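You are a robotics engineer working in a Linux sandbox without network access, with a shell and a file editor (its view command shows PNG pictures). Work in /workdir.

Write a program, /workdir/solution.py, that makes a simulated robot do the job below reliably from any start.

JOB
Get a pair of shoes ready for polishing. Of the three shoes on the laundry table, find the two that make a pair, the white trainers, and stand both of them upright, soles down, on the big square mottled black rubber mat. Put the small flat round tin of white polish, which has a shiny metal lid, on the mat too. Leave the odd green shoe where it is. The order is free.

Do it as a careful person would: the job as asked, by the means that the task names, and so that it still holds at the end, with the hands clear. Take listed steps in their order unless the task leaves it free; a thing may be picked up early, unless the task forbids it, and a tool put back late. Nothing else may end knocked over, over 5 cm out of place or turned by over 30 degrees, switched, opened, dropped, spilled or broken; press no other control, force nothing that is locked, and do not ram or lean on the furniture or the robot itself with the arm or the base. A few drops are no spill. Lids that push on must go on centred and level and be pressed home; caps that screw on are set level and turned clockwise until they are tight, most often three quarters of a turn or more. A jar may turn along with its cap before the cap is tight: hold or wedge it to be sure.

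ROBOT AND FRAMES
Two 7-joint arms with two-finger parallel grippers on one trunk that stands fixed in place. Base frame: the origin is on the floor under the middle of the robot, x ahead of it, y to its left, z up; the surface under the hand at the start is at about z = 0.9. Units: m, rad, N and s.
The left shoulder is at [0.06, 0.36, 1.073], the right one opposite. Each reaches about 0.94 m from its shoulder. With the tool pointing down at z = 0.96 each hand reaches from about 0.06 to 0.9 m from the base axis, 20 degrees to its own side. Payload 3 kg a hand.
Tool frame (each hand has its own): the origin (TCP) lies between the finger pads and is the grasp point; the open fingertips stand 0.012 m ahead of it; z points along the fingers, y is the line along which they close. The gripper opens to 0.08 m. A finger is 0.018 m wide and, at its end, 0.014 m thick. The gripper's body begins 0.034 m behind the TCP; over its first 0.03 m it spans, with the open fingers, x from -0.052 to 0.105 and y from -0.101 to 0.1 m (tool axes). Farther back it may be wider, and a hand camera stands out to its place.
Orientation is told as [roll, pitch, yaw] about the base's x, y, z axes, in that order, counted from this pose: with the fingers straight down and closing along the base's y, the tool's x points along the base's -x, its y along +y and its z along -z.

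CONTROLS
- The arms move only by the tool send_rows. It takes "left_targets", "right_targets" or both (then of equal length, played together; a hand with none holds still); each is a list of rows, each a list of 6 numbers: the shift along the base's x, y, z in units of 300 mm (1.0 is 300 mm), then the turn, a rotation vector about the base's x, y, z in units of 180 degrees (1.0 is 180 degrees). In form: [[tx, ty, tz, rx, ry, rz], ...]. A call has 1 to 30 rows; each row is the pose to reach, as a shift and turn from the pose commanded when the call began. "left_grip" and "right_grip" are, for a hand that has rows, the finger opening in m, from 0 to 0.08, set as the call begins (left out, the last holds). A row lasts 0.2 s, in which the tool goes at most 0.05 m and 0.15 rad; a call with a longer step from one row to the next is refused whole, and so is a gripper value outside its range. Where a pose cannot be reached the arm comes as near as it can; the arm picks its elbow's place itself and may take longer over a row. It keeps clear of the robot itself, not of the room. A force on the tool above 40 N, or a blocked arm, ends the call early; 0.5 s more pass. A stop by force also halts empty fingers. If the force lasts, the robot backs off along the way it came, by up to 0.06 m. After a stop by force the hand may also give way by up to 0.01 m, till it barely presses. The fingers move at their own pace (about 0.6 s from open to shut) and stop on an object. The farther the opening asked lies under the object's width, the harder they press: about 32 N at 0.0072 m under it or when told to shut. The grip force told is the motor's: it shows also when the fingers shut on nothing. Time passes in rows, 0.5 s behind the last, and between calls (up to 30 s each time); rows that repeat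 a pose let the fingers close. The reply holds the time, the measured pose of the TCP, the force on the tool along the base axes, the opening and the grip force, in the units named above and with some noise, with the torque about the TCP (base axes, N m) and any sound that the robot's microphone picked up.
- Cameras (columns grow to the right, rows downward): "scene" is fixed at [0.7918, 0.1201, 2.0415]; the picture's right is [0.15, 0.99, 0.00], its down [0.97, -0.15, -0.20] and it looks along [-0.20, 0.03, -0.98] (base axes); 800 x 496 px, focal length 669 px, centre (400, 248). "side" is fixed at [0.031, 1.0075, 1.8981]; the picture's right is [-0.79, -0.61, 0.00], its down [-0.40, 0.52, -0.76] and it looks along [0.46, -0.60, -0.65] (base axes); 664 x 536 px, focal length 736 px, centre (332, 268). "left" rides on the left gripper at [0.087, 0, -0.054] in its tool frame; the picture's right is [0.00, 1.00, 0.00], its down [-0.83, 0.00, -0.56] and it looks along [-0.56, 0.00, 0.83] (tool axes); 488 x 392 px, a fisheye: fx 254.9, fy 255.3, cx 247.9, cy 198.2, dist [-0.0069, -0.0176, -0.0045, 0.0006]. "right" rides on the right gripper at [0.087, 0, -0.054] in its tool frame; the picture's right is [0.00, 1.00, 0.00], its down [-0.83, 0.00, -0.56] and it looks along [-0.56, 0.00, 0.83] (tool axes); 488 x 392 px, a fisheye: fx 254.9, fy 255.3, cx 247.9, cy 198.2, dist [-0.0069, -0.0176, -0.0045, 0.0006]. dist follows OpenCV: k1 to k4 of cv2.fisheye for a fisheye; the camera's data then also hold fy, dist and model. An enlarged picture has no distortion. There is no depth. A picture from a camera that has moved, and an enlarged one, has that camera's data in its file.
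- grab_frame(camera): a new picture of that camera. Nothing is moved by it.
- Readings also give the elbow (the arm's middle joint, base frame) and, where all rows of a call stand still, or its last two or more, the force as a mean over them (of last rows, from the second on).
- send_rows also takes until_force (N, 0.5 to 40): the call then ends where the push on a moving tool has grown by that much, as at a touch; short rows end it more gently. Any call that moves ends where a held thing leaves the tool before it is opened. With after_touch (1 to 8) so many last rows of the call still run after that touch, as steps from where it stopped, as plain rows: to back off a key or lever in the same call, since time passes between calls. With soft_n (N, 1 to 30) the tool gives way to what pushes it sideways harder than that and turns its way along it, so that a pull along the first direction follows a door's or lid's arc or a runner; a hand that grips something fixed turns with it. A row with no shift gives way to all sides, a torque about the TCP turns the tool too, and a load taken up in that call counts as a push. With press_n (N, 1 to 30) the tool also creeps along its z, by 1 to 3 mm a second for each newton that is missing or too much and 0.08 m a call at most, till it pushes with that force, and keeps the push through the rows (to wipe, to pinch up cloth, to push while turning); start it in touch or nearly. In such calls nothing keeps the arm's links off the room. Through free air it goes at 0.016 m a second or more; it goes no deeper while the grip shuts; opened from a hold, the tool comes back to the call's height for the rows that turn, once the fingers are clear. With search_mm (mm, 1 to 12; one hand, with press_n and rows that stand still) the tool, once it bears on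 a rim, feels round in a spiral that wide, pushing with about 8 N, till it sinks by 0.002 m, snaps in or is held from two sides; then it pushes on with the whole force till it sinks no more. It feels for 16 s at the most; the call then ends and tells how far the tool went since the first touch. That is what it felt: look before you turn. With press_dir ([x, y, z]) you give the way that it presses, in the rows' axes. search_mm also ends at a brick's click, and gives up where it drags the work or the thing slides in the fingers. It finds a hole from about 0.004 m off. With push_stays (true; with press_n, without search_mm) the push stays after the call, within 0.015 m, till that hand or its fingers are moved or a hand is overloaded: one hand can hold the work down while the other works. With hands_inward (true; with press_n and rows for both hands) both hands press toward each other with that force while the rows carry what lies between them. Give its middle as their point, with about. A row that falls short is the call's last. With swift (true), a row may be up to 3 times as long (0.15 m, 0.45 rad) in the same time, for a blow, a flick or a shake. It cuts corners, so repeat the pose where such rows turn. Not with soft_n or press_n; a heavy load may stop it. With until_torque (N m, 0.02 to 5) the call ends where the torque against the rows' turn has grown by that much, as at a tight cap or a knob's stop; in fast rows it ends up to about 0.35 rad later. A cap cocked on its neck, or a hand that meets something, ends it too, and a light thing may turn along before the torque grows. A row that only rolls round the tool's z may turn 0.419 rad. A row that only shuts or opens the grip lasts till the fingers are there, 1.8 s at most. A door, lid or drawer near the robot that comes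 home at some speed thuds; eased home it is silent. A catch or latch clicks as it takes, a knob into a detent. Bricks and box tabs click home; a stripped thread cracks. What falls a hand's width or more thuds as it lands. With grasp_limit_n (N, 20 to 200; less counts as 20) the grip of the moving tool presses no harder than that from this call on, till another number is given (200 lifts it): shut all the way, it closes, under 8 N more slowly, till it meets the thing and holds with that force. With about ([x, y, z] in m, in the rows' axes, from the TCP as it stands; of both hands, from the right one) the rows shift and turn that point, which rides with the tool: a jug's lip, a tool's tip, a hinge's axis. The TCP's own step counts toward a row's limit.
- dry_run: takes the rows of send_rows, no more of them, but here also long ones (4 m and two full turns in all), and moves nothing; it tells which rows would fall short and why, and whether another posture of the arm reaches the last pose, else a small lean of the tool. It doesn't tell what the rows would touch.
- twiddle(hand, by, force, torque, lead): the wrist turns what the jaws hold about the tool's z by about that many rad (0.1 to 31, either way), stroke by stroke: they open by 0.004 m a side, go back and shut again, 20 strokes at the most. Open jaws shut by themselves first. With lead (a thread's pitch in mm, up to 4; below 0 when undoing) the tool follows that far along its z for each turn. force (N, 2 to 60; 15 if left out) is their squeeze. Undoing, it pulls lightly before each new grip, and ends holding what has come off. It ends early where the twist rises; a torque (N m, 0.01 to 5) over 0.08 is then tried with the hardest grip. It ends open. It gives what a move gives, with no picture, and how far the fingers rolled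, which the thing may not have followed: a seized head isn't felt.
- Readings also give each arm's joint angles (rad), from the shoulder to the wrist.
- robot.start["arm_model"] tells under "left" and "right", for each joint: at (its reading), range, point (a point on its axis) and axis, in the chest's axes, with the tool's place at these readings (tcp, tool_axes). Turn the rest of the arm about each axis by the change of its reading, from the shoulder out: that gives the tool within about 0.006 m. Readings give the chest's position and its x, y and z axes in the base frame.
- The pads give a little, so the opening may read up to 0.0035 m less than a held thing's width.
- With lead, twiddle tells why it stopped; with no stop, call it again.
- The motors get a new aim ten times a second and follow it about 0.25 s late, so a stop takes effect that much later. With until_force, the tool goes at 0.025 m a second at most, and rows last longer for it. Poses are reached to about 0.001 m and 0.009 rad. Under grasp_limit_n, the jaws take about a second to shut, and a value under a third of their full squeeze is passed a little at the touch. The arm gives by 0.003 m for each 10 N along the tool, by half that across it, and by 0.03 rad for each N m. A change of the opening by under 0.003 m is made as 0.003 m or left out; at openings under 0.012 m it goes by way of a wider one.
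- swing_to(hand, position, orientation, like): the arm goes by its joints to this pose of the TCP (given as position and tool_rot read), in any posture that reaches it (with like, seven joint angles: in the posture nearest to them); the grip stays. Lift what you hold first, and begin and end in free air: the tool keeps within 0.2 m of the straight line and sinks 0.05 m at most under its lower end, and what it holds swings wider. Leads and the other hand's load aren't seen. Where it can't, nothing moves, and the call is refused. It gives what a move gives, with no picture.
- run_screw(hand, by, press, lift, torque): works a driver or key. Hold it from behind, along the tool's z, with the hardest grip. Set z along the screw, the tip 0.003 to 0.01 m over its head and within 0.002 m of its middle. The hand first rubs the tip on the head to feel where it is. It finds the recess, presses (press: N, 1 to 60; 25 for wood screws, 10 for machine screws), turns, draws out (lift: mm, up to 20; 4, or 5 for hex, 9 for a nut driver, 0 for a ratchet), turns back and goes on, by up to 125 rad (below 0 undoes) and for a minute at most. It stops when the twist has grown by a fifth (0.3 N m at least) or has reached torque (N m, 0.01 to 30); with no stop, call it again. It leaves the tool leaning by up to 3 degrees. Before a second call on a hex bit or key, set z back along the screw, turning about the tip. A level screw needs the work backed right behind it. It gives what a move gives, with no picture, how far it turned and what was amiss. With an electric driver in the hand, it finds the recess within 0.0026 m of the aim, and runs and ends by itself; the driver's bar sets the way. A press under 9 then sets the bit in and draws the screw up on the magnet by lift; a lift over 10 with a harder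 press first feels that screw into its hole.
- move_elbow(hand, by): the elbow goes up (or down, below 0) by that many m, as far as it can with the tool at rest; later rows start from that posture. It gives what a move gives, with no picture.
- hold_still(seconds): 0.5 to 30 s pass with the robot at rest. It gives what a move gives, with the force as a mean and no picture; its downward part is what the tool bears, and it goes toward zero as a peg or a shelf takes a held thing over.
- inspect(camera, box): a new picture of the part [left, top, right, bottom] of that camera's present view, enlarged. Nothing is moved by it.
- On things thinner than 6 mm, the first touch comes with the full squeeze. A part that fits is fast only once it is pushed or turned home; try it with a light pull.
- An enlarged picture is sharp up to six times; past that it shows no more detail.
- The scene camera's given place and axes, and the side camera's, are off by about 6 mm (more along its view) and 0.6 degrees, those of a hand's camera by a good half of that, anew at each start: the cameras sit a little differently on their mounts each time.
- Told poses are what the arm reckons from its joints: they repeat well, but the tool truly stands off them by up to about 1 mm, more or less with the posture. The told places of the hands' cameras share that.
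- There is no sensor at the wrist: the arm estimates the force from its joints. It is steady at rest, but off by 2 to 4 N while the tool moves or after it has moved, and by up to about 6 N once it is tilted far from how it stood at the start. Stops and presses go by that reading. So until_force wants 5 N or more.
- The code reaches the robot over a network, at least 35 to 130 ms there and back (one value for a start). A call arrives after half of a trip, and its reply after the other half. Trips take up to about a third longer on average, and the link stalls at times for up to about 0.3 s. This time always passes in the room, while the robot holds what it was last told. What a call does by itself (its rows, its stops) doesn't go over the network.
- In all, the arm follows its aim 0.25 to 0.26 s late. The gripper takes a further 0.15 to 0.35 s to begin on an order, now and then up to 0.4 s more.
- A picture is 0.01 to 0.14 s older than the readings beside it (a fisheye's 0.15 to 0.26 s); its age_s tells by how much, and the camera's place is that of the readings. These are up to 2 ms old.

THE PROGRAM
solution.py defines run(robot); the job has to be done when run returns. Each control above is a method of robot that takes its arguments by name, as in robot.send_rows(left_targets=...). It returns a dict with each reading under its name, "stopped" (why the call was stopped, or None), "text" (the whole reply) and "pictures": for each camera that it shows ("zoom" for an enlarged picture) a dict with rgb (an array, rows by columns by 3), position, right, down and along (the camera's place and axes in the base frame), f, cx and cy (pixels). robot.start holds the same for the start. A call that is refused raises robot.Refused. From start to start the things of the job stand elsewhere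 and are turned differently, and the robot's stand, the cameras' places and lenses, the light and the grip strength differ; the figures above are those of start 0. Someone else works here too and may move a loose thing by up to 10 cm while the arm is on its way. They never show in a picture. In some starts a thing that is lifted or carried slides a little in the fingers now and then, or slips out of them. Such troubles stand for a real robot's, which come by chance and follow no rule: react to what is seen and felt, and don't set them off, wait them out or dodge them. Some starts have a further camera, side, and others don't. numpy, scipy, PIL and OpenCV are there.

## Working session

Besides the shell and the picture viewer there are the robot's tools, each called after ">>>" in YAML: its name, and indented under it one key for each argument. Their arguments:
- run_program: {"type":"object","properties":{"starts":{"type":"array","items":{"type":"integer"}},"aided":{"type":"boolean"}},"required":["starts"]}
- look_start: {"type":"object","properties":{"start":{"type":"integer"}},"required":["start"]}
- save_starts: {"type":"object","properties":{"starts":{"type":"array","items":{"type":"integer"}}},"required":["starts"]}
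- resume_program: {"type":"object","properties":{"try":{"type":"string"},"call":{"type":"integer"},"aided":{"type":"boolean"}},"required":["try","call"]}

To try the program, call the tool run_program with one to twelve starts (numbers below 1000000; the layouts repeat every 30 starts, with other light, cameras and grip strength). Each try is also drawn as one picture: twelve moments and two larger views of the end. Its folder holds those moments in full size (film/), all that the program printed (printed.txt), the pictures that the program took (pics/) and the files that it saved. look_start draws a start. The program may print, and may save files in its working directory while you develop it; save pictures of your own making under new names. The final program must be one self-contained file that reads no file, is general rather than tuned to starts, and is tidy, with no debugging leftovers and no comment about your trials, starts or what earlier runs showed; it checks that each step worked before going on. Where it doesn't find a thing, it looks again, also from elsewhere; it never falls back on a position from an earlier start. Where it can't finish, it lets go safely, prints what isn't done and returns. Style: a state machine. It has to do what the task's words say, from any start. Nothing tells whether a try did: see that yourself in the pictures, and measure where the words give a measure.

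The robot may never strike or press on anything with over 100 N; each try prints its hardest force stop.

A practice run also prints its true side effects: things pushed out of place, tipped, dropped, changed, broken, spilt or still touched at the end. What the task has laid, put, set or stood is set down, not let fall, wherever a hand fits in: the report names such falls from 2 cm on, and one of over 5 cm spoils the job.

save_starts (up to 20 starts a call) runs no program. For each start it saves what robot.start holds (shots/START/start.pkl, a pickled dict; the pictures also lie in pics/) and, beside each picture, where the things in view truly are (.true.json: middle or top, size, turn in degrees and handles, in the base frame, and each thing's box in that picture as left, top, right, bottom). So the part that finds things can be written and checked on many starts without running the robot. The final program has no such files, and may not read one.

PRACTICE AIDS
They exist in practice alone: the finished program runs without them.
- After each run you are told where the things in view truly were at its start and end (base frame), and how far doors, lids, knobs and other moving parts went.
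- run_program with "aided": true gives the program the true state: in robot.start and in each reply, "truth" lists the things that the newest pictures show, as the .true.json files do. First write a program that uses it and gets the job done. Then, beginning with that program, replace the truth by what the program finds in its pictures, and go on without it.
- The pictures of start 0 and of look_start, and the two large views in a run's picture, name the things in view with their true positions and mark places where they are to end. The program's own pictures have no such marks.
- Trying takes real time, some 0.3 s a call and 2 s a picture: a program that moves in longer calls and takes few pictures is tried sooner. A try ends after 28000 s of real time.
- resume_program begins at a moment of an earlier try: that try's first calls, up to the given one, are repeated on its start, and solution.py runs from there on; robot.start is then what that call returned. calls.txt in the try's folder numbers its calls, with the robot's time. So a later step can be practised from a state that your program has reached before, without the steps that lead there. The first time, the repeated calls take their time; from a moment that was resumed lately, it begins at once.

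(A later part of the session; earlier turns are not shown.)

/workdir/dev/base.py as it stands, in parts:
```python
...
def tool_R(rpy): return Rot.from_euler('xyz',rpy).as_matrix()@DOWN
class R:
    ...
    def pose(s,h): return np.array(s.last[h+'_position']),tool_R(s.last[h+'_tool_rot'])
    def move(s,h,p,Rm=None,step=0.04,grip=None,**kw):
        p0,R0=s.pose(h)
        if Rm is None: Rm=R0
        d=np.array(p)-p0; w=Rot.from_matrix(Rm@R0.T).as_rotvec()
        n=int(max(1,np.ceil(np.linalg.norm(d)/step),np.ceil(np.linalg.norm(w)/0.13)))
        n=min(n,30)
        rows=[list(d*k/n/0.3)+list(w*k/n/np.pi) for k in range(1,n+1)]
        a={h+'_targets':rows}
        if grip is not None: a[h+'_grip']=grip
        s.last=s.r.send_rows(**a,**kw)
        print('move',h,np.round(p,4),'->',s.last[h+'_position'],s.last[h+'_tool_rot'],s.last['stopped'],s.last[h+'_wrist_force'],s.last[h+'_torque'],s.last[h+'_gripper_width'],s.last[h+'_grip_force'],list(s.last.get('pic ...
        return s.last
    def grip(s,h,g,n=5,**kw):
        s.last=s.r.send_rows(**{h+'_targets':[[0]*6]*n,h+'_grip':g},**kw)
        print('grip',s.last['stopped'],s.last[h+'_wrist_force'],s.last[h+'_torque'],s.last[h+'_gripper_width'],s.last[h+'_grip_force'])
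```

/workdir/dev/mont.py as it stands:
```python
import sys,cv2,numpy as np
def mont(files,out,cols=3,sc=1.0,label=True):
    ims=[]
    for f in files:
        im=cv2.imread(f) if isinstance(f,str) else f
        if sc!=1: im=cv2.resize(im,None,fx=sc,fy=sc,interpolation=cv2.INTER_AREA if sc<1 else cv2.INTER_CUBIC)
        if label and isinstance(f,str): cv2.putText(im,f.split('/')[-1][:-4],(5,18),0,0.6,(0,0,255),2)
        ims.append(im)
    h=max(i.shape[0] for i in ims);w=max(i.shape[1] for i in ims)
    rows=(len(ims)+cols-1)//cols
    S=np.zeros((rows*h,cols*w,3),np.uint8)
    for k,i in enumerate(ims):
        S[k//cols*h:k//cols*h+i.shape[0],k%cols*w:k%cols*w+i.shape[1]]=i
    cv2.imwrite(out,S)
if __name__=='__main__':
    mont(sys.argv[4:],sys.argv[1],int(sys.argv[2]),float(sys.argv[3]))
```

```bash
cd /workdir; python3 - <<'E'
s=open('dev/base.py').read()
s=s.replace("""print('move',h,np.round(p,4),'->',s.last[h+'_position'],s.last[h+'_tool_rot'],s.last['stopped'],s.last[h+'_wrist_force'],s.last[h+'_torque'],s.last[h+'_gripper_width'],s.last[h+'_grip_force'],list(s.last.get('pictures',{})),s.last['clock'])""","""
        if s.last['stopped'] or kw: print('move',np.round(p,4),'->',s.last[h+'_position'],(s.last['stopped'] or '')[28:75],s.last[h+'_gripper_width'])""".strip())
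s=s.replace("""print('grip',s.last['stopped'],s.last[h+'_wrist_force'],s.last[h+'_torque'],""","""print('grip',(s.last['stopped'] or '')[28:75],s.last[h+'_wrist_force'],""")
open('dev/base.py','w').write(s)
E
cat dev/base.py > solution.py; cat >> solution.py <<'E'
def thing(robot,near,name='trainer'):
    o=robot.grab_frame(camera='side')
    t=min([t for t in o['truth'] if t['name']==name],key=lambda t:np.hypot(t['centre'][0]-near[0],t['centre'][1]-near[1]))
    print('   TRUTH',t['centre'],t['yaw'],t['tilt'],t['foot_top_z'])
    return np.array(t['centre'][:2]),np.radians(t['yaw'])
def run(robot):
    r=R(robot)
    r.move('right',[0.33,-0.48,1.16])
    c=np.array([0.69,0.344]); yaw=np.radians(92)
    r.move('left',[*c,1.1],tool_R([0,0,yaw-np.pi]))
    c,yaw=thing(robot,c)
    for (u,v,z,roll,pitch) in [(-0.02,0,0.962,6,0),(-0.02,0,0.962,10,0),(-0.02,0,0.964,14,0),(-0.02,0,0.962,8,-20),(-0.02,0.004,0.96,0,0),(-0.02,-0.007,0.96,0,0),(-0.02,0,0.96,0,-30),(-0.02,0,0.97,0,28)]:
        print('=====',u,v,z,roll,pitch)
        U=np.array([np.cos(yaw),np.sin(yaw)]);V=np.array([-U[1],U[0]])
        Rm=tool_R([np.radians(roll),np.radians(pitch),yaw-np.pi])
        p=np.array([*(c+u*U+v*V),z]); p[:2]-=V*(0.012*Rm[:2,2]@V)
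        up=p+[0,0,0.07]
        r.move('left',up,Rm,grip=0.08)
        r.move('left',p,Rm,step=0.01,until_force=10)
        r.grip('left',0.0,n=8)
        p1=r.pose('left')[0]
        thing(robot,c)
        r.move('left',p1+[0,0,0.03],Rm,step=0.01)
        r.move('left',p1+[0,0.08,0.03],Rm,step=0.04)
        r.move('left',p1+[0,0,0.03],Rm,step=0.04)
        o=robot.hold_still(seconds=2); print(o['left_wrist_force'],o['left_gripper_width'],o['left_grip_force'])
        thing(robot,c)
        r.move('left',p1,Rm,step=0.01,until_force=10)
        r.grip('left',0.08)
        r.move('left',up,Rm)
        c,yaw=thing(robot,c)
    for (u,z,roll,lift,dx) in [(-0.07,0.972,0,0.0,0.06),(-0.07,0.972,20,0.008,-0.06),(-0.07,0.972,10,0.008,0.06),(-0.07,0.972,30,0.0,-0.06)]:
        print('===== wall',u,z,roll,lift,dx)
        U=np.array([np.cos(yaw),np.sin(yaw)]);V=np.array([-U[1],U[0]])
        Rm=tool_R([np.radians(roll),0,yaw-np.pi])
        p=np.array([*(c+u*U+0.031*V),z])
        up=p+[0,0,0.06]
        r.move('left',up,Rm,grip=0.04)
        r.move('left',p,Rm,step=0.01,until_force=10)
        r.grip('left',0.0,n=8)
        p1=r.pose('left')[0]
        thing(robot,c)
        r.move('left',p1+[0,0,lift],Rm,step=0.01)
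        r.move('left',p1+[dx,0,lift],Rm,step=0.01)
        thing(robot,c)
        r.move('left',p1+[dx,0,0],Rm,step=0.01,until_force=10)
        r.grip('left',0.04)
        r.move('left',up+[dx,0,0],Rm)
        c,yaw=thing(robot,c)
E
```

```text
(no output)
```

>>> run_program:
  starts: [17]
  aided: true

```text
start 17: the program ran to its end; ended at 208 s after 151 calls; force stops 6, the hardest at 45 N; side effects: none; picture: runs/005_start17/film.png
truly, at the start (base frame, m): white polish tin middle [0.581, 0.541, 0.912], turned 37.0 degrees; rubber mat middle [0.658, -0.18, 0.904], turned 0.0 degrees; trainer middle [0.538, 0.23, 0.945], turned 90.0 degrees; trainer middle [0.69, 0.344, 0.945], turned 92.0 degrees; garden clog middle [0.912, 0.582, 0.945], turned -8.0 degrees
truly, at the end (base frame, m): white polish tin middle [0.581, 0.541, 0.912], turned 37.0 degrees; rubber mat middle [0.658, -0.18, 0.904], turned 0.0 degrees; trainer middle [0.538, 0.23, 0.945], turned 90.0 degrees; trainer middle [0.727, 0.338, 0.945], turned 110.0 degrees; garden clog middle [0.912, 0.582, 0.945], turned -8.0 degrees; kitchen scale tare button middle [0.552, -0.655, 0.919], slid to -0.0 (shut 0.0, open 0.002); detergent cup middle [0.966, 0.45, 0.943], turned 0.0 degrees; spray bottle middle [1.038, 0.25, 1.035], turned -90.0 degrees; kitchen scale middle [0.638, -0.6, 0.909], turned -90.0 degrees
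truly, parts that move: kitchen scale tare button slides from 0 (shut) to 2 (open) mm: -0 at the start, -0 to -0 on the way, -0 at the end
.945] 92.0 1 [0.899, 0.99]
[-0.1, 1.1, -6.2] 0.0663 35.7
   TRUTH [0.698, 0.342, 0.975] 92.0 1 [0.928, 1.021]
move [0.6995 0.3207 0.9652] -> [0.6997, 0.3196, 0.9654]  0.0663
grip  [-2.0, -0.2, 5.5] 0.08 0.2
   TRUTH [0.698, 0.34, 0.945] 92.0 0 [0.9, 0.99]
===== -0.02 0 0.97 0 28
move [0.6987 0.32   0.97  ] -> [0.6989, 0.3198, 0.9747] : the force on the tool changed by as much as w 0.08
grip  [0.3, 2.2, 1.2] 0.0663 39.2
   TRUTH [0.694, 0.34, 0.945] 94.0 1 [0.9, 0.991]
[-2.7, 0.5, -5.6] 0.0663 38.8
   TRUTH [0.695, 0.34, 0.975] 93.0 1 [0.929, 1.022]
move [0.699  0.32   0.9747] -> [0.6992, 0.3195, 0.9754]  0.0663
grip  [-3.5, 0.7, 1.3] 0.08 0.1
   TRUTH [0.696, 0.34, 0.945] 94.0 0 [0.9, 0.99]
===== wall -0.07 0.972 0 0.0 0.06
move [0.67  0.268 0.972] -> [0.6711, 0.2683, 1.0011] : the force on the tool passed its limit at 40  0.04
grip  [-2.3, -1.4, 2.2] 0.0 30.0
   TRUTH [0.695, 0.34, 0.944] 94.0 0 [0.899, 0.989]
   TRUTH [0.699, 0.339, 0.944] 96.0 0 [0.899, 0.989]
move [0.7305 0.2681 1.0017] -> [0.7307, 0.2684, 1.0016]  0.0
grip  [0.3, -0.5, 3.8] 0.04 0.0
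   TRUTH [0.7, 0.339, 0.945] 96.0 0 [0.9, 0.99]
===== wall -0.07 0.972 20 0.008 -0.06
move [0.6765 0.2661 0.972 ] -> [0.6771, 0.2665, 0.9922] : the force on the tool changed by as much as w 0.04
grip  [-2.4, 1.2, 8.2] 0.0 30.2
   TRUTH [0.705, 0.338, 0.942] 98.0 2 [0.896, 0.988]
   TRUTH [0.704, 0.338, 0.945] 99.0 0 [0.9, 0.99]
move [0.6169 0.2661 0.9951] -> [0.6168, 0.2654, 0.9945]  0.0
grip  [-0.8, 1.0, 2.0] 0.04 0.1
   TRUTH [0.704, 0.338, 0.945] 99.0 0 [0.9, 0.99]
===== wall -0.07 0.972 10 0.008 0.06
move [0.6843 0.264  0.972 ] -> [0.6872, 0.2642, 0.9948] : the force on the tool passed its limit at 45  0.04
grip  [-3.2, -1.1, 8.7] 0.0 30.5
   TRUTH [0.712, 0.338, 0.943] 102.0 1 [0.897, 0.988]
   TRUTH [0.722, 0.339, 0.944] 108.0 0 [0.899, 0.989]
move [0.7454 0.2644 0.9955] -> [0.745, 0.2646, 1.0042] : the force on the tool changed by as much as w 0.0
grip  [-0.9, 0.0, 4.5] 0.04 0.2
   TRUTH [0.72, 0.338, 0.945] 106.0 0 [0.9, 0.99]
===== wall -0.07 0.972 30 0.0 -0.06
move [0.7095 0.2622 0.972 ] -> [0.7099, 0.2624, 0.9908] : the force on the tool changed by as much as w 0.04
grip : the force on the tool passed its limit at 41  [-0.3, -1.7, 2.1] 0.0059 0.0
   TRUTH [0.726, 0.338, 0.944] 109.0 1 [0.898, 0.989]
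   TRUTH [0.727, 0.338, 0.945] 110.0 0 [0.9, 0.99]
move [0.6489 0.2606 0.9978] -> [0.6496, 0.2604, 0.9973]  0.0059
grip  [-0.5, 0.9, -0.7] 0.04 0.0
   TRUTH [0.727, 0.338, 0.945] 110.0 0 [0.9, 0.99]
```

```bash
cd /workdir; cat runs/005_start17/printed.txt | cut -c1-150
```

```text
   TRUTH [0.69, 0.344, 0.945] 92.0 0 [0.9, 0.99]
===== -0.02 0 0.962 6 0
move [0.6894 0.324  0.962 ] -> [0.6894, 0.3237, 0.9621]  0.08
grip  [-1.8, -2.1, -1.9] 0.067 37.7
   TRUTH [0.688, 0.344, 0.945] 92.0 1 [0.899, 0.991]
[-1.3, -0.4, -7.5] 0.067 36.5
   TRUTH [0.689, 0.343, 0.974] 91.0 1 [0.928, 1.021]
move [0.6889 0.3235 0.9617] -> [0.6893, 0.3242, 0.9625]  0.067
grip  [-0.8, -2.1, 2.7] 0.08 0.1
   TRUTH [0.689, 0.345, 0.945] 91.0 0 [0.9, 0.99]
===== -0.02 0 0.962 10 0
move [0.6873 0.325  0.962 ] -> [0.6877, 0.3249, 0.9664] : the force on the tool changed by as much as w 0.08
grip  [-2.5, -0.4, -1.1] 0.0676 35.3
   TRUTH [0.688, 0.345, 0.945] 91.0 1 [0.899, 0.991]
[-2.6, -2.1, -5.4] 0.0676 35.4
   TRUTH [0.689, 0.345, 0.974] 91.0 1 [0.929, 1.02]
move [0.6876 0.3246 0.9666] -> [0.688, 0.3245, 0.967]  0.0676
grip  [0.8, -1.2, 0.6] 0.08 0.8
   TRUTH [0.69, 0.344, 0.945] 91.0 0 [0.9, 0.99]
===== -0.02 0 0.964 14 0
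move [0.6874 0.324  0.964 ] -> [0.6878, 0.3241, 0.969] : the force on the tool changed by as much as w 0.0797
grip  [1.0, -0.2, 1.5] 0.0673 35.9
   TRUTH [0.688, 0.345, 0.944] 90.0 2 [0.898, 0.991]
[-1.8, -0.2, -4.8] 0.0673 35.8
   TRUTH [0.688, 0.345, 0.974] 90.0 2 [0.927, 1.021]
move [0.6875 0.3239 0.9699] -> [0.6874, 0.324, 0.9704]  0.0673
grip  [-3.4, -0.5, -0.8] 0.08 0.0
   TRUTH [0.689, 0.345, 0.945] 90.0 0 [0.9, 0.99]
===== -0.02 0 0.962 8 -20
move [0.6873 0.325  0.962 ] -> [0.6872, 0.325, 0.9666] : the force on the tool changed by as much as w 0.08
grip  [-0.2, -1.2, -2.0] 0.0667 34.4
   TRUTH [0.687, 0.345, 0.945] 90.0 1 [0.899, 0.991]
[1.3, -0.3, -5.7] 0.0667 34.3
   TRUTH [0.686, 0.345, 0.974] 90.0 1 [0.928, 1.02]
move [0.6865 0.3248 0.9667] -> [0.6871, 0.3241, 0.9672]  0.0667
grip  [0.7, 0.2, -0.2] 0.0797 0.4
   TRUTH [0.688, 0.345, 0.945] 90.0 0 [0.9, 0.99]
===== -0.02 0.004 0.96 0 0
move [0.684 0.325 0.96 ] -> [0.6848, 0.3252, 0.9872] : the force on the tool changed by as much as w 0.08
grip : the force on the tool passed its limit at 45  [-1.0, 0.0, 3.9] 0.0 12.4
   TRUTH [0.689, 0.342, 0.943] 90.0 1 [0.896, 0.989]
[-0.8, 1.7, -1.7] 0.0 30.5
   TRUTH [0.689, 0.342, 0.945] 90.0 0 [0.9, 0.99]
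move [0.6863 0.3254 0.9973] -> [0.6863, 0.3259, 1.003] : the force on the tool passed its limit at 40  0.0
grip  [-2.6, 0.5, -2.3] 0.08 0.0
   TRUTH [0.689, 0.342, 0.945] 90.0 0 [0.9, 0.99]
===== -0.02 -0.007 0.96 0 0
move [0.696 0.322 0.96 ] -> [0.6952, 0.3216, 0.9917] : the force on the tool changed by as much as w 0.08
grip : the force on the tool passed its limit at 40  [-2.4, 1.8, -0.6] 0.0 0.2
   TRUTH [0.699, 0.341, 0.944] 92.0 0 [0.899, 0.989]
[-0.8, 2.7, -1.6] 0.0 0.0
   TRUTH [0.699, 0.341, 0.945] 92.0 0 [0.9, 0.99]
move [0.698  0.3225 1.0005] -> [0.698, 0.3232, 1.0032] : the force on the tool changed by as much as w 0.0
grip  [0.7, -1.3, 0.2] 0.08 0.1
   TRUTH [0.699, 0.341, 0.945] 92.0 0 [0.9, 0.99]
===== -0.02 0 0.96 0 -30
move [0.6997 0.321  0.96  ] -> [0.6996, 0.3209, 0.9655] : the force on the tool changed by as much as w 0.08
grip  [-0.2, -2.1, -1.4] 0.0663 36.3
   TRUTH [0.698, 0.341, 0.945] 92.0 1 [0.899, 0.99]
[-0.1, 1.1, -6.2] 0.0663 35.7
   TRUTH [0.698, 0.342, 0.975] 92.0 1 [0.928, 1.021]
move [0.6995 0.3207 0.9652] -> [0.6997, 0.3196, 0.9654]  0.0663
grip  [-2.0, -0.2, 5.5] 0.08 0.2
   TRUTH [0.698, 0.34, 0.945] 92.0 0 [0.9, 0.99]
===== -0.02 0 0.97 0 28
move [0.6987 0.32   0.97  ] -> [0.6989, 0.3198, 0.9747] : the force on the tool changed by as much as w 0.08
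grip  [0.3, 2.2, 1.2] 0.0663 39.2
   TRUTH [0.694, 0.34, 0.945] 94.0 1 [0.9, 0.991]
[-2.7, 0.5, -5.6] 0.0663 38.8
   TRUTH [0.695, 0.34, 0.975] 93.0 1 [0.929, 1.022]
move [0.699  0.32   0.9747] -> [0.6992, 0.3195, 0.9754]  0.0663
grip  [-3.5, 0.7, 1.3] 0.08 0.1
   TRUTH [0.696, 0.34, 0.945] 94.0 0 [0.9, 0.99]
===== wall -0.07 0.972 0 0.0 0.06
move [0.67  0.268 0.972] -> [0.6711, 0.2683, 1.0011] : the force on the tool passed its limit at 40  0.04
grip  [-2.3, -1.4, 2.2] 0.0 30.0
   TRUTH [0.695, 0.34, 0.944] 94.0 0 [0.899, 0.989]
   TRUTH [0.699, 0.339, 0.944] 96.0 0 [0.899, 0.989]
move [0.7305 0.2681 1.0017] -> [0.7307, 0.2684, 1.0016]  0.0
grip  [0.3, -0.5, 3.8] 0.04 0.0
   TRUTH [0.7, 0.339, 0.945] 96.0 0 [0.9, 0.99]
===== wall -0.07 0.972 20 0.008 -0.06
move [0.6765 0.2661 0.972 ] -> [0.6771, 0.2665, 0.9922] : the force on the tool changed by as much as w 0.04
grip  [-2.4, 1.2, 8.2] 0.0 30.2
   TRUTH [0.705, 0.338, 0.942] 98.0 2 [0.896, 0.988]
   TRUTH [0.704, 0.338, 0.945] 99.0 0 [0.9, 0.99]
move [0.6169 0.2661 0.9951] -> [0.6168, 0.2654, 0.9945]  0.0
grip  [-0.8, 1.0, 2.0] 0.04 0.1
   TRUTH [0.704, 0.338, 0.945] 99.0 0 [0.9, 0.99]
===== wall -0.07 0.972 10 0.008 0.06
move [0.6843 0.264  0.972 ] -> [0.6872, 0.2642, 0.9948] : the force on the tool passed its limit at 45  0.04
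grip  [-3.2, -1.1, 8.7] 0.0 30.5
   TRUTH [0.712, 0.338, 0.943] 102.0 1 [0.897, 0.988]
   TRUTH [0.722, 0.339, 0.944] 108.0 0 [0.899, 0.989]
move [0.7454 0.2644 0.9955] -> [0.745, 0.2646, 1.0042] : the force on the tool changed by as much as w 0.0
grip  [-0.9, 0.0, 4.5] 0.04 0.2
   TRUTH [0.72, 0.338, 0.945] 106.0 0 [0.9, 0.99]
===== wall -0.07 0.972 30 0.0 -0.06
move [0.7095 0.2622 0.972 ] -> [0.7099, 0.2624, 0.9908] : the force on the tool changed by as much as w 0.04
grip : the force on the tool passed its limit at 41  [-0.3, -1.7, 2.1] 0.0059 0.0
   TRUTH [0.726, 0.338, 0.944] 109.0 1 [0.898, 0.989]
   TRUTH [0.727, 0.338, 0.945] 110.0 0 [0.9, 0.99]
move [0.6489 0.2606 0.9978] -> [0.6496, 0.2604, 0.9973]  0.0059
grip  [-0.5, 0.9, -0.7] 0.04 0.0
   TRUTH [0.727, 0.338, 0.945] 110.0 0 [0.9, 0.99]
```

```bash
cd /workdir; cat dev/base.py > solution.py; cat >> solution.py <<'E'
def thing(robot,near,name='trainer'):
    o=robot.grab_frame(camera='side')
    t=min([t for t in o['truth'] if t['name']==name],key=lambda t:np.hypot(t['centre'][0]-near[0],t['centre'][1]-near[1]))
    return np.array(t['centre'][:2]),np.radians(t['yaw']),t
def run(robot):
    r=R(robot)
    r.move('right',[0.33,-0.48,1.16])
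    for c,us in ((np.array([0.69,0.344]),(-0.02,-0.035,-0.05,-0.07,-0.09,-0.11,0.0)),(np.array([0.538,0.23]),(-0.02,-0.035,-0.05,-0.09))):
        yaw=np.pi/2
        r.move('left',[*c,1.1],tool_R([0,0,yaw-np.pi]))
        c,yaw,t=thing(robot,c)
        for u in us:
            U=np.array([np.cos(yaw),np.sin(yaw)]);V=np.array([-U[1],U[0]])
            Rm=tool_R([0,0,yaw-np.pi])
            p=np.array([*(c+u*U),0.961])
            up=p+[0,0,0.05]
            r.move('left',up,Rm,grip=0.08)
            r.move('left',up,Rm,grip=0.08)
            o=r.move('left',p,Rm,step=0.003,until_force=7)
            if o['left_position'][2]>0.97:
                r.move('left',up,Rm); c,yaw,t=thing(robot,c); continue
            r.grip('left',0.0,n=6)
            p1=r.pose('left')[0]
            c,yaw,t=thing(robot,c)
            U=np.array([np.cos(yaw),np.sin(yaw)]);V=np.array([-U[1],U[0]])
            print('U %.3f'%u,'grip at u %.4f v %.4f'%((p1[:2]-c)@U,(p1[:2]-c)@V),'dyaw',np.degrees(yaw-np.pi-r.last['left_tool_rot'][2]).round(1),'width',r.last['left_gripper_width'])
            if u>-0.06:
                r.move('left',p1+[0,0,0.04],Rm,step=0.02)
                r.move('left',p1+[0,0.05,0.04],Rm,step=0.05)
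                r.move('left',p1+[0,0.0,0.04],Rm,step=0.05)
                o=robot.hold_still(seconds=3)
                print('    lifted',thing(robot,c)[2]['tilt'],o['left_torque'])
                r.move('left',p1,Rm,step=0.01)
            r.grip('left',0.08)
            r.move('left',up,Rm)
            c,yaw,t=thing(robot,c)
    # height profile
    U=np.array([np.cos(yaw),np.sin(yaw)]);V=np.array([-U[1],U[0]])
    for u,v in [(-0.11,0),(-0.04,0),(-0.02,0),(0.0,0),(0.02,0),(0.05,0),(0.09,0),(-0.03,0.04),(-0.03,-0.04)]:
        Rm=tool_R([0,0,yaw-np.pi])
        p=np.array([*(c+u*U+v*V),0.945])
        r.move('left',[*p[:2],1.015],Rm,grip=0.0)
        print('height',u,v,end=' ')
        r.move('left',p,Rm,step=0.0025,until_force=6)
        r.move('left',[*p[:2],1.015],Rm)
E
```

```text
(no output)
```

>>> run_program:
  starts: [17]
  aided: true

```text
start 17: the program ran to its end; ended at 232 s after 162 calls; force stops 1, the hardest at 40 N; side effects: none; picture: runs/006_start17/film.png
truly, at the start (base frame, m): white polish tin middle [0.581, 0.541, 0.912], turned 37.0 degrees; rubber mat middle [0.658, -0.18, 0.904], turned 0.0 degrees; trainer middle [0.538, 0.23, 0.945], turned 90.0 degrees; trainer middle [0.69, 0.344, 0.945], turned 92.0 degrees; garden clog middle [0.912, 0.582, 0.945], turned -8.0 degrees
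truly, at the end (base frame, m): white polish tin middle [0.581, 0.541, 0.912], turned 37.0 degrees; rubber mat middle [0.658, -0.18, 0.904], turned 0.0 degrees; trainer middle [0.538, 0.231, 0.945], turned 89.0 degrees; trainer middle [0.691, 0.343, 0.945], turned 92.0 degrees; garden clog middle [0.912, 0.582, 0.945], turned -8.0 degrees; kitchen scale tare button middle [0.552, -0.655, 0.919], slid to -0.0 (shut 0.0, open 0.002); kitchen scale middle [0.638, -0.6, 0.909], turned -90.0 degrees
truly, parts that move: kitchen scale tare button slides from 0 (shut) to 2 (open) mm: -0 at the start, -0 to -0 on the way, -0 at the end
at u -0.0907 v -0.0009 dyaw 0.1 width 0.0512
grip  [-0.4, -0.3, -0.7] 0.08 0.1
move [0.6948 0.2341 0.961 ] -> [0.6948, 0.2343, 0.9612]  0.08
grip  [-1.3, -1.8, 1.0] 0.0456 35.0
U -0.110 grip at u -0.1102 v 0.0002 dyaw 0.1 width 0.0456
grip  [-0.1, -0.7, 0.2] 0.08 0.0
move [0.691 0.344 0.961] -> [0.6906, 0.3447, 0.9637] ): the force on the tool changed by as much as  0.08
grip  [-0.8, -1.3, -1.5] 0.0676 37.9
U 0.000 grip at u 0.0017 v 0.0005 dyaw 0.2 width 0.0676
    lifted 5 [0.29, -0.28, -0.09]
grip  [0.9, 0.4, -0.2] 0.08 0.1
move [0.538 0.21  0.961] -> [0.5379, 0.2101, 0.9609]  0.08
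grip  [-2.8, -0.2, 0.0] 0.0645 37.9
U -0.020 grip at u -0.0201 v 0.0006 dyaw -0.1 width 0.0645
    lifted 1 [-0.18, 0.1, -0.09]
grip  [0.3, 0.2, -2.3] 0.0797 0.1
move [0.538 0.195 0.961] -> [0.5379, 0.1954, 0.9611]  0.0797
grip  [-2.6, -0.7, 1.3] 0.062 35.9
U -0.035 grip at u -0.0346 v 0.0009 dyaw -0.1 width 0.062
    lifted 3 [-0.15, -0.21, -0.16]
grip  [-1.2, -1.2, -0.1] 0.08 0.0
move [0.539 0.18  0.961] -> [0.5389, 0.1798, 0.9612]  0.08
grip  [-2.3, -1.0, 1.2] 0.0589 38.6
U -0.050 grip at u -0.0505 v 0.0006 dyaw 0.0 width 0.0589
    lifted 10 [-0.1, -0.24, -0.15]
grip  [-0.9, 1.5, -0.4] 0.0797 0.0
move [0.5374 0.141  0.961 ] -> [0.5378, 0.1414, 0.9612]  0.0797
grip  [-1.2, -1.0, -0.6] 0.0512 38.4
U -0.090 grip at u -0.0903 v -0.0012 dyaw 0.1 width 0.0512
grip  [0.4, -0.8, 0.6] 0.08 0.1
height -0.11 0 move [0.5361 0.121  0.945 ] -> [0.5362, 0.1213, 1.0029] : the force on the tool changed by as much as w 0.0
height -0.04 0 move [0.5373 0.191  0.945 ] -> [0.538, 0.1909, 1.0028] : the force on the tool changed by as much as w 0.0
height -0.02 0 move [0.5377 0.211  0.945 ] -> [0.5374, 0.2104, 1.0028] : the force on the tool changed by as much as w 0.0
height 0.0 0 move [0.538 0.231 0.945] -> [0.5382, 0.2306, 0.9986] : the force on the tool changed by as much as w 0.0
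height 0.02 0 move [0.5383 0.251  0.945 ] -> [0.5387, 0.2507, 0.9945] ): the force on the tool changed by as much as  0.0
height 0.05 0 move [0.5389 0.281  0.945 ] -> [0.5394, 0.2812, 0.9857] ): the force on the tool changed by as much as  0.0
height 0.09 0 move [0.5396 0.321  0.945 ] -> [0.5397, 0.3209, 0.9746] ): the force on the tool passed its limit at 40 0.0099
height -0.03 0.04 move [0.4975 0.2017 0.945 ] -> [0.4976, 0.2018, 1.0014] : the force on the tool changed by as much as w 0.0
height -0.03 -0.04 move [0.5775 0.2003 0.945 ] -> [0.5777, 0.2004, 0.9965] ): the force on the tool changed by as much as  0.0
```

```bash
cd /workdir; cat runs/006_start17/printed.txt | grep -v '^grip' | cut -c1-120
```

```text
move [0.6907 0.324  0.961 ] -> [0.6908, 0.3245, 0.9614]  0.08
U -0.020 grip at u -0.0197 v 0.0002 dyaw -0.3 width 0.0648
    lifted 0 [-0.07, -0.08, -0.12]
move [0.6958 0.31   0.961 ] -> [0.6956, 0.3098, 0.9608]  0.0797
U -0.035 grip at u -0.0356 v 0.0007 dyaw -0.4 width 0.062
    lifted 9 [0.0, -0.02, 0.0]
move [0.6947 0.294  0.961 ] -> [0.6944, 0.2931, 0.9615]  0.08
U -0.050 grip at u -0.0513 v -0.0006 dyaw 0.3 width 0.0589
    lifted 10 [-0.45, -0.21, -0.21]
move [0.6944 0.274  0.961 ] -> [0.6948, 0.274, 0.9607]  0.0797
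U -0.070 grip at u -0.0700 v -0.0002 dyaw 0.0 width 0.0555
move [0.6951 0.2541 0.961 ] -> [0.6949, 0.2538, 0.9606]  0.0797
U -0.090 grip at u -0.0907 v -0.0009 dyaw 0.1 width 0.0512
move [0.6948 0.2341 0.961 ] -> [0.6948, 0.2343, 0.9612]  0.08
U -0.110 grip at u -0.1102 v 0.0002 dyaw 0.1 width 0.0456
move [0.691 0.344 0.961] -> [0.6906, 0.3447, 0.9637] ): the force on the tool changed by as much as  0.08
U 0.000 grip at u 0.0017 v 0.0005 dyaw 0.2 width 0.0676
    lifted 5 [0.29, -0.28, -0.09]
move [0.538 0.21  0.961] -> [0.5379, 0.2101, 0.9609]  0.08
U -0.020 grip at u -0.0201 v 0.0006 dyaw -0.1 width 0.0645
    lifted 1 [-0.18, 0.1, -0.09]
move [0.538 0.195 0.961] -> [0.5379, 0.1954, 0.9611]  0.0797
U -0.035 grip at u -0.0346 v 0.0009 dyaw -0.1 width 0.062
    lifted 3 [-0.15, -0.21, -0.16]
move [0.539 0.18  0.961] -> [0.5389, 0.1798, 0.9612]  0.08
U -0.050 grip at u -0.0505 v 0.0006 dyaw 0.0 width 0.0589
    lifted 10 [-0.1, -0.24, -0.15]
move [0.5374 0.141  0.961 ] -> [0.5378, 0.1414, 0.9612]  0.0797
U -0.090 grip at u -0.0903 v -0.0012 dyaw 0.1 width 0.0512
height -0.11 0 move [0.5361 0.121  0.945 ] -> [0.5362, 0.1213, 1.0029] : the force on the tool changed by as much as w 0
height -0.04 0 move [0.5373 0.191  0.945 ] -> [0.538, 0.1909, 1.0028] : the force on the tool changed by as much as w 0.
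height -0.02 0 move [0.5377 0.211  0.945 ] -> [0.5374, 0.2104, 1.0028] : the force on the tool changed by as much as w 0
height 0.0 0 move [0.538 0.231 0.945] -> [0.5382, 0.2306, 0.9986] : the force on the tool changed by as much as w 0.0
height 0.02 0 move [0.5383 0.251  0.945 ] -> [0.5387, 0.2507, 0.9945] ): the force on the tool changed by as much as  0.
height 0.05 0 move [0.5389 0.281  0.945 ] -> [0.5394, 0.2812, 0.9857] ): the force on the tool changed by as much as  0.
height 0.09 0 move [0.5396 0.321  0.945 ] -> [0.5397, 0.3209, 0.9746] ): the force on the tool passed its limit at 40 0.
height -0.03 0.04 move [0.4975 0.2017 0.945 ] -> [0.4976, 0.2018, 1.0014] : the force on the tool changed by as much as 
height -0.03 -0.04 move [0.5775 0.2003 0.945 ] -> [0.5777, 0.2004, 0.9965] ): the force on the tool changed by as much a
```

```bash
cd /workdir; python3 - <<'E'
import pickle,cv2,numpy as np,sys
sys.path.insert(0,'dev')
from mont import mont
ims=[]
for s in range(6):
    d=pickle.load(open(f'shots/{s}/start.pkl','rb'))
    for h in('left','right'):
        ims.append(np.ascontiguousarray(d['pictures'][h]['rgb'][240:392,50:440,::-1]))
mont(ims,'dev/m.png',3,1.6)
E
```

```text
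(no output)
```

View /workdir/dev/m.png

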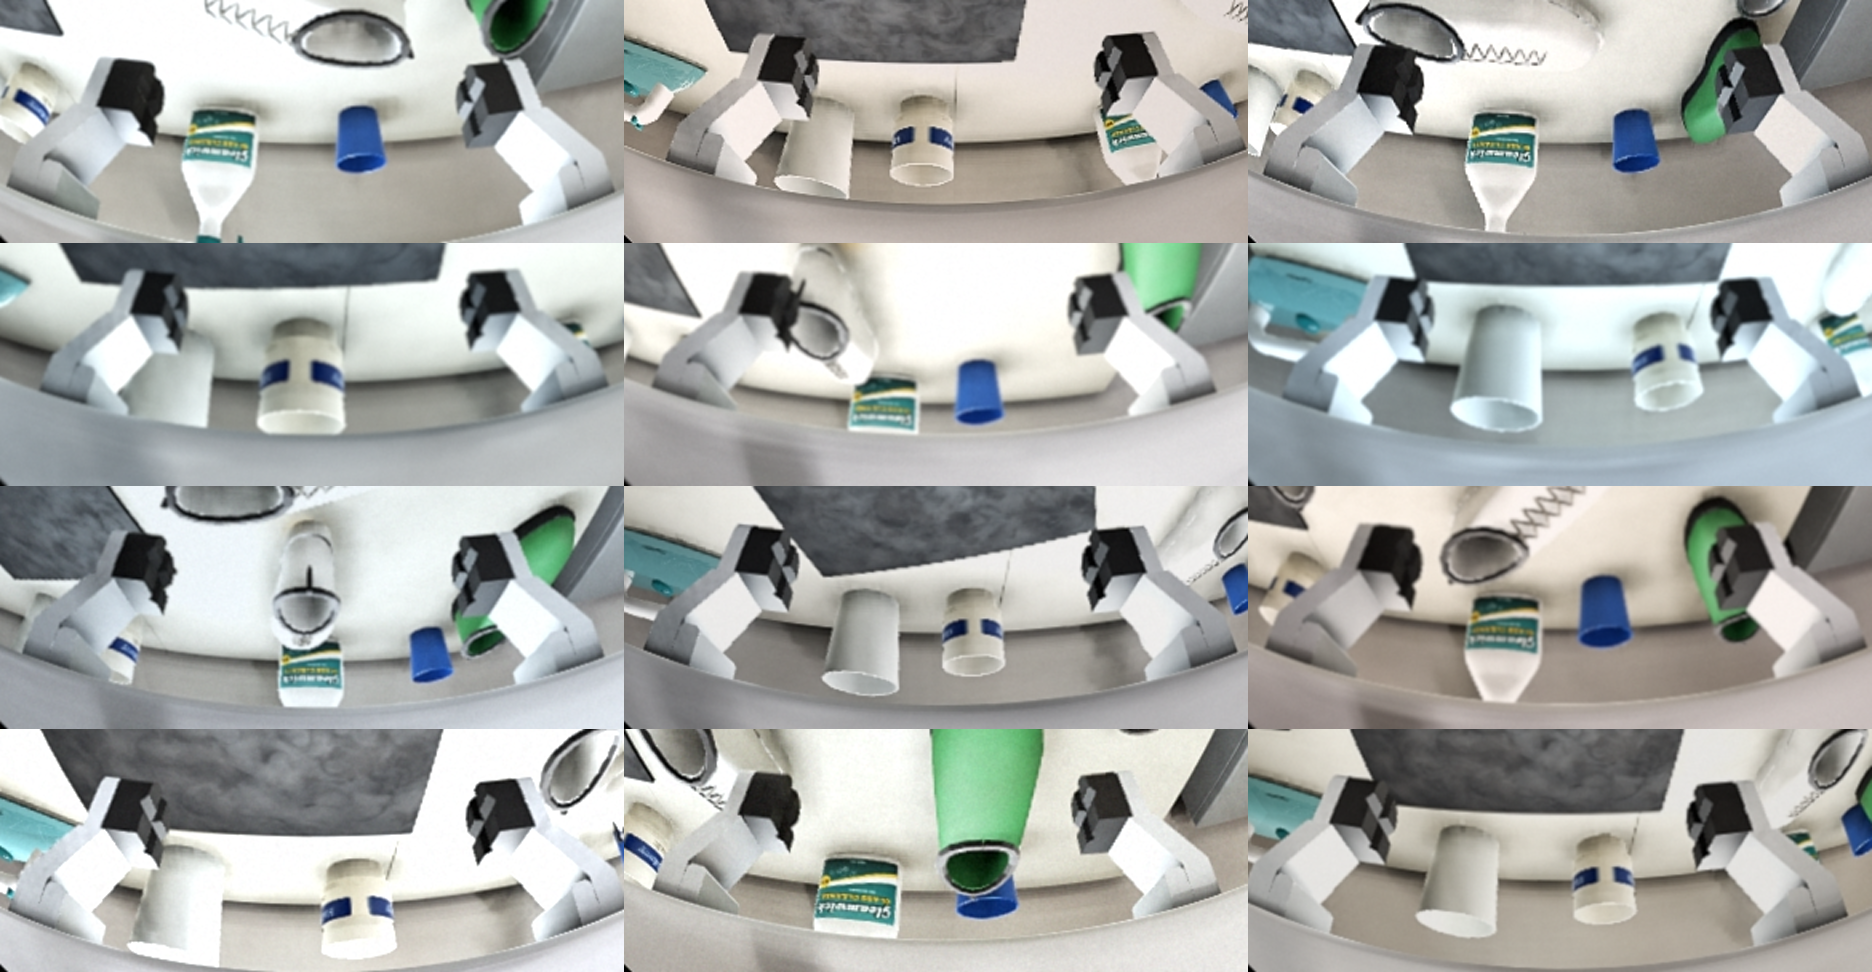

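```bash
cd /workdir; cat > dev/geo.py <<'E'
import numpy as np,cv2,pickle,json,glob
from scipy.spatial.transform import Rotation as Rot
DOWN=np.diag([-1.,1.,-1.])
def project(p,P,off=0):
    d=P-(np.array(p['position'])+off)
    x=d@np.array(p['right']);y=d@np.array(p['down']);z=d@np.array(p['along'])
    if p.get('model')=='fisheye':
        r=np.hypot(x,y)+1e-9; th=np.arctan2(r,z); k=p['dist']; t2=th*th
        s=th*(1+t2*(k[0]+t2*(k[1]+t2*(k[2]+t2*k[3]))))/r
    else: s=1/z
    return p['cx']+p['f']*x*s, p['cy']+p.get('fy',p['f'])*y*s
def warp(p,P,off=0,img=None):
    u,v=project(p,P,off)
    return cv2.remap(p['rgb'] if img is None else img,(u-0.5).astype(np.float32),(v-0.5).astype(np.float32),cv2.INTER_LINEAR)
def load(s): return pickle.load(open(f'shots/{s}/start.pkl','rb'))
def truth(s):
    th={}
    for f in sorted(glob.glob(f'shots/{s}/pics/*.true.json')):
        for t in json.load(open(f))['things']:
            if 'size' in t: th[(t['name'],tuple(t['centre']))]=t
    return list(th.values())
E
python3 - <<'E'
import sys; sys.path.insert(0,'dev')
from geo import *
from mont import mont
from scipy.optimize import minimize
ys=np.arange(-0.065,0.065,0.0002); zs=np.arange(0.02,-0.025,-0.0002)
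Y,Z=np.meshgrid(ys,zs)
L=np.stack([np.full_like(Y,0.009),Y,Z],-1)
data=[]
for s in range(20):
    d=load(s)
    for h in('left','right'):
        p=d['pictures'][h]
        g=np.log(cv2.cvtColor(p['rgb'],cv2.COLOR_RGB2GRAY).astype(np.float32)+20)
        data.append((p,g,np.array(d[h+'_position'])))
offs=[np.zeros(3) for _ in data]
mask=(abs(Y)>0.041)&(abs(Y)<0.054)&(Z<0.008)&(Z>-0.016)
for it in range(3):
    M=np.mean([warp(p,L@DOWN.T+t,DOWN@o,g) for (p,g,t),o in zip(data,offs)],0)
    if it==0: M=warp(data[0][0],L@DOWN.T+data[0][2],0,data[0][1])
    Ls=L[mask][::7][None]; m=M[mask][::7]
    for i,(p,g,t) in enumerate(data):
        f=lambda o:-np.corrcoef(warp(p,Ls@DOWN.T+t,DOWN@(o*1e-3),g)[0],m)[0,1]
        best=min((minimize(f,x0,method='Nelder-Mead',options=dict(initial_simplex=x0+np.vstack([np.zeros(3),np.eye(3)*2]),xatol=.05,fatol=1e-4)) for x0 in(np.array([0,-3.,0]),np.array([0,3.,0]))),key=lambda r:r.fun)
        offs[i]=best.x*1e-3
    mo=np.mean(offs,0); offs=[o-mo for o in offs]
print(np.round(np.std(offs,0)*1e3,2)); print(np.round(np.array(offs)*1e3,1).T)
M=np.mean([warp(p,L@DOWN.T+t,DOWN@o) for (p,g,t),o in zip(data,offs)],0).astype(np.uint8)
M=cv2.resize(M[:,:,::-1],None,fx=2.5,fy=2.5)
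for y in np.arange(-0.06,0.061,0.01):
    x=int((y+0.065)/0.0002*2.5); cv2.line(M,(x,0),(x,M.shape[0]),(0,0,255),1); cv2.putText(M,'%d'%round(y*1000),(x+2,12),0,0.45,(0,0,255))
for z in np.arange(-0.02,0.021,0.01):
    x=int((0.02-z)/0.0002*2.5); cv2.line(M,(0,x),(M.shape[1],x),(0,0,255),1); cv2.putText(M,'%d'%round(z*1000),(800,x-2),0,0.45,(0,0,255))
cv2.imwrite('dev/m.png',M)
pickle.dump(offs,open('dev/offs.pkl','wb'))
# shoes and tin in their own frames, from the zooms of run 002
ims=[]
def pic(n):
    p=json.load(open(f'runs/002_start0/pics/{n}.json')); p['rgb']=cv2.imread(f'runs/002_start0/pics/{n}.png'); return p
def rect(p,c,yaw,z,a,b,res):
    U,V=np.meshgrid(np.arange(-a,a,res),np.arange(b,-b,-res)); cs,sn=np.cos(yaw),np.sin(yaw)
    im=warp(p,np.stack([c[0]+U*cs-V*sn,c[1]+U*sn+V*cs,np.full_like(U,z)],-1))
    for u in np.arange(-0.14,0.15,0.01):
        x=int((u+a)/res); cv2.line(im,(x,0),(x,8),(0,0,255),1)
        if round(u*100)%2==0: cv2.putText(im,'%d'%round(u*100),(x-6,22),0,0.4,(0,0,255))
        y=int((b-u)/res); cv2.line(im,(0,y),(8,y),(0,0,255),1); cv2.putText(im,'%d'%round(u*100),(10,y+4),0,0.4,(0,0,255))
    return im
ims=[rect(pic('002_zoom'),(0.748,0.345),np.radians(-102),0.985,0.16,0.07,0.0004),rect(pic('003_zoom'),(0.748,0.345),np.radians(-102),0.985,0.16,0.07,0.0004),rect(pic('004_zoom'),(0.556,0.208),np.radians(111),0.985,0.16,0.07,0.0004),
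 np.hstack([rect(pic('005_zoom'),(0.587,0.478),0,0.925,0.05,0.044,0.00025),rect(pic('008_left'),(0.587,0.478),0,0.925,0.05,0.044,0.00025)])]
mont(ims,'dev/m2.png',2)
E
```

```text
[2.53 2.48 3.77]
[[-1.1 -0.1 -3.7  0.6  1.7 -0.4  1.4 -0.8 -2.5 -4.3  2.7 -2.9 -2.7  2.9
   0.8  4.7  1.2 -1.3 -0.1  1.9 -5.2  0.6  0.2  2.   0.8  2.6  0.2  0.1
  -1.6 -1.6 -0.3 -4.9  3.5 -0.9  2.3  4.1 -0.7 -4.7  4.7  0.7]
 [ 1.6 -4.9 -1.3 -3.1  2.4 -1.8  1.5  0.6 -0.6 -0.1  1.7  7.3  2.6 -1.7
  -1.3  0.6  3.6  3.  -2.5  0.3  0.1 -3.   1.2 -1.6 -5.2 -1.   2.   1.7
   0.1 -1.8 -2.6  2.7 -1.5  4.5 -2.8 -1.3  1.2  0.1  0.8 -1.6]
 [ 7.1 -3.1  4.8 -6.2 -5.9 -3.6  0.6  0.   1.2  5.5 -1.3  4.7  1.5 -8.
   1.4 -1.5 -2.8 -0.3  1.4 -6.7  5.4  0.1  2.2 -2.4  3.3  1.9 -1.7  2.6
   3.7  0.3 -0.1  1.8  4.4 -7.5  0.7 -4.3 -2.1  5.5 -2.8  0.4]]
```

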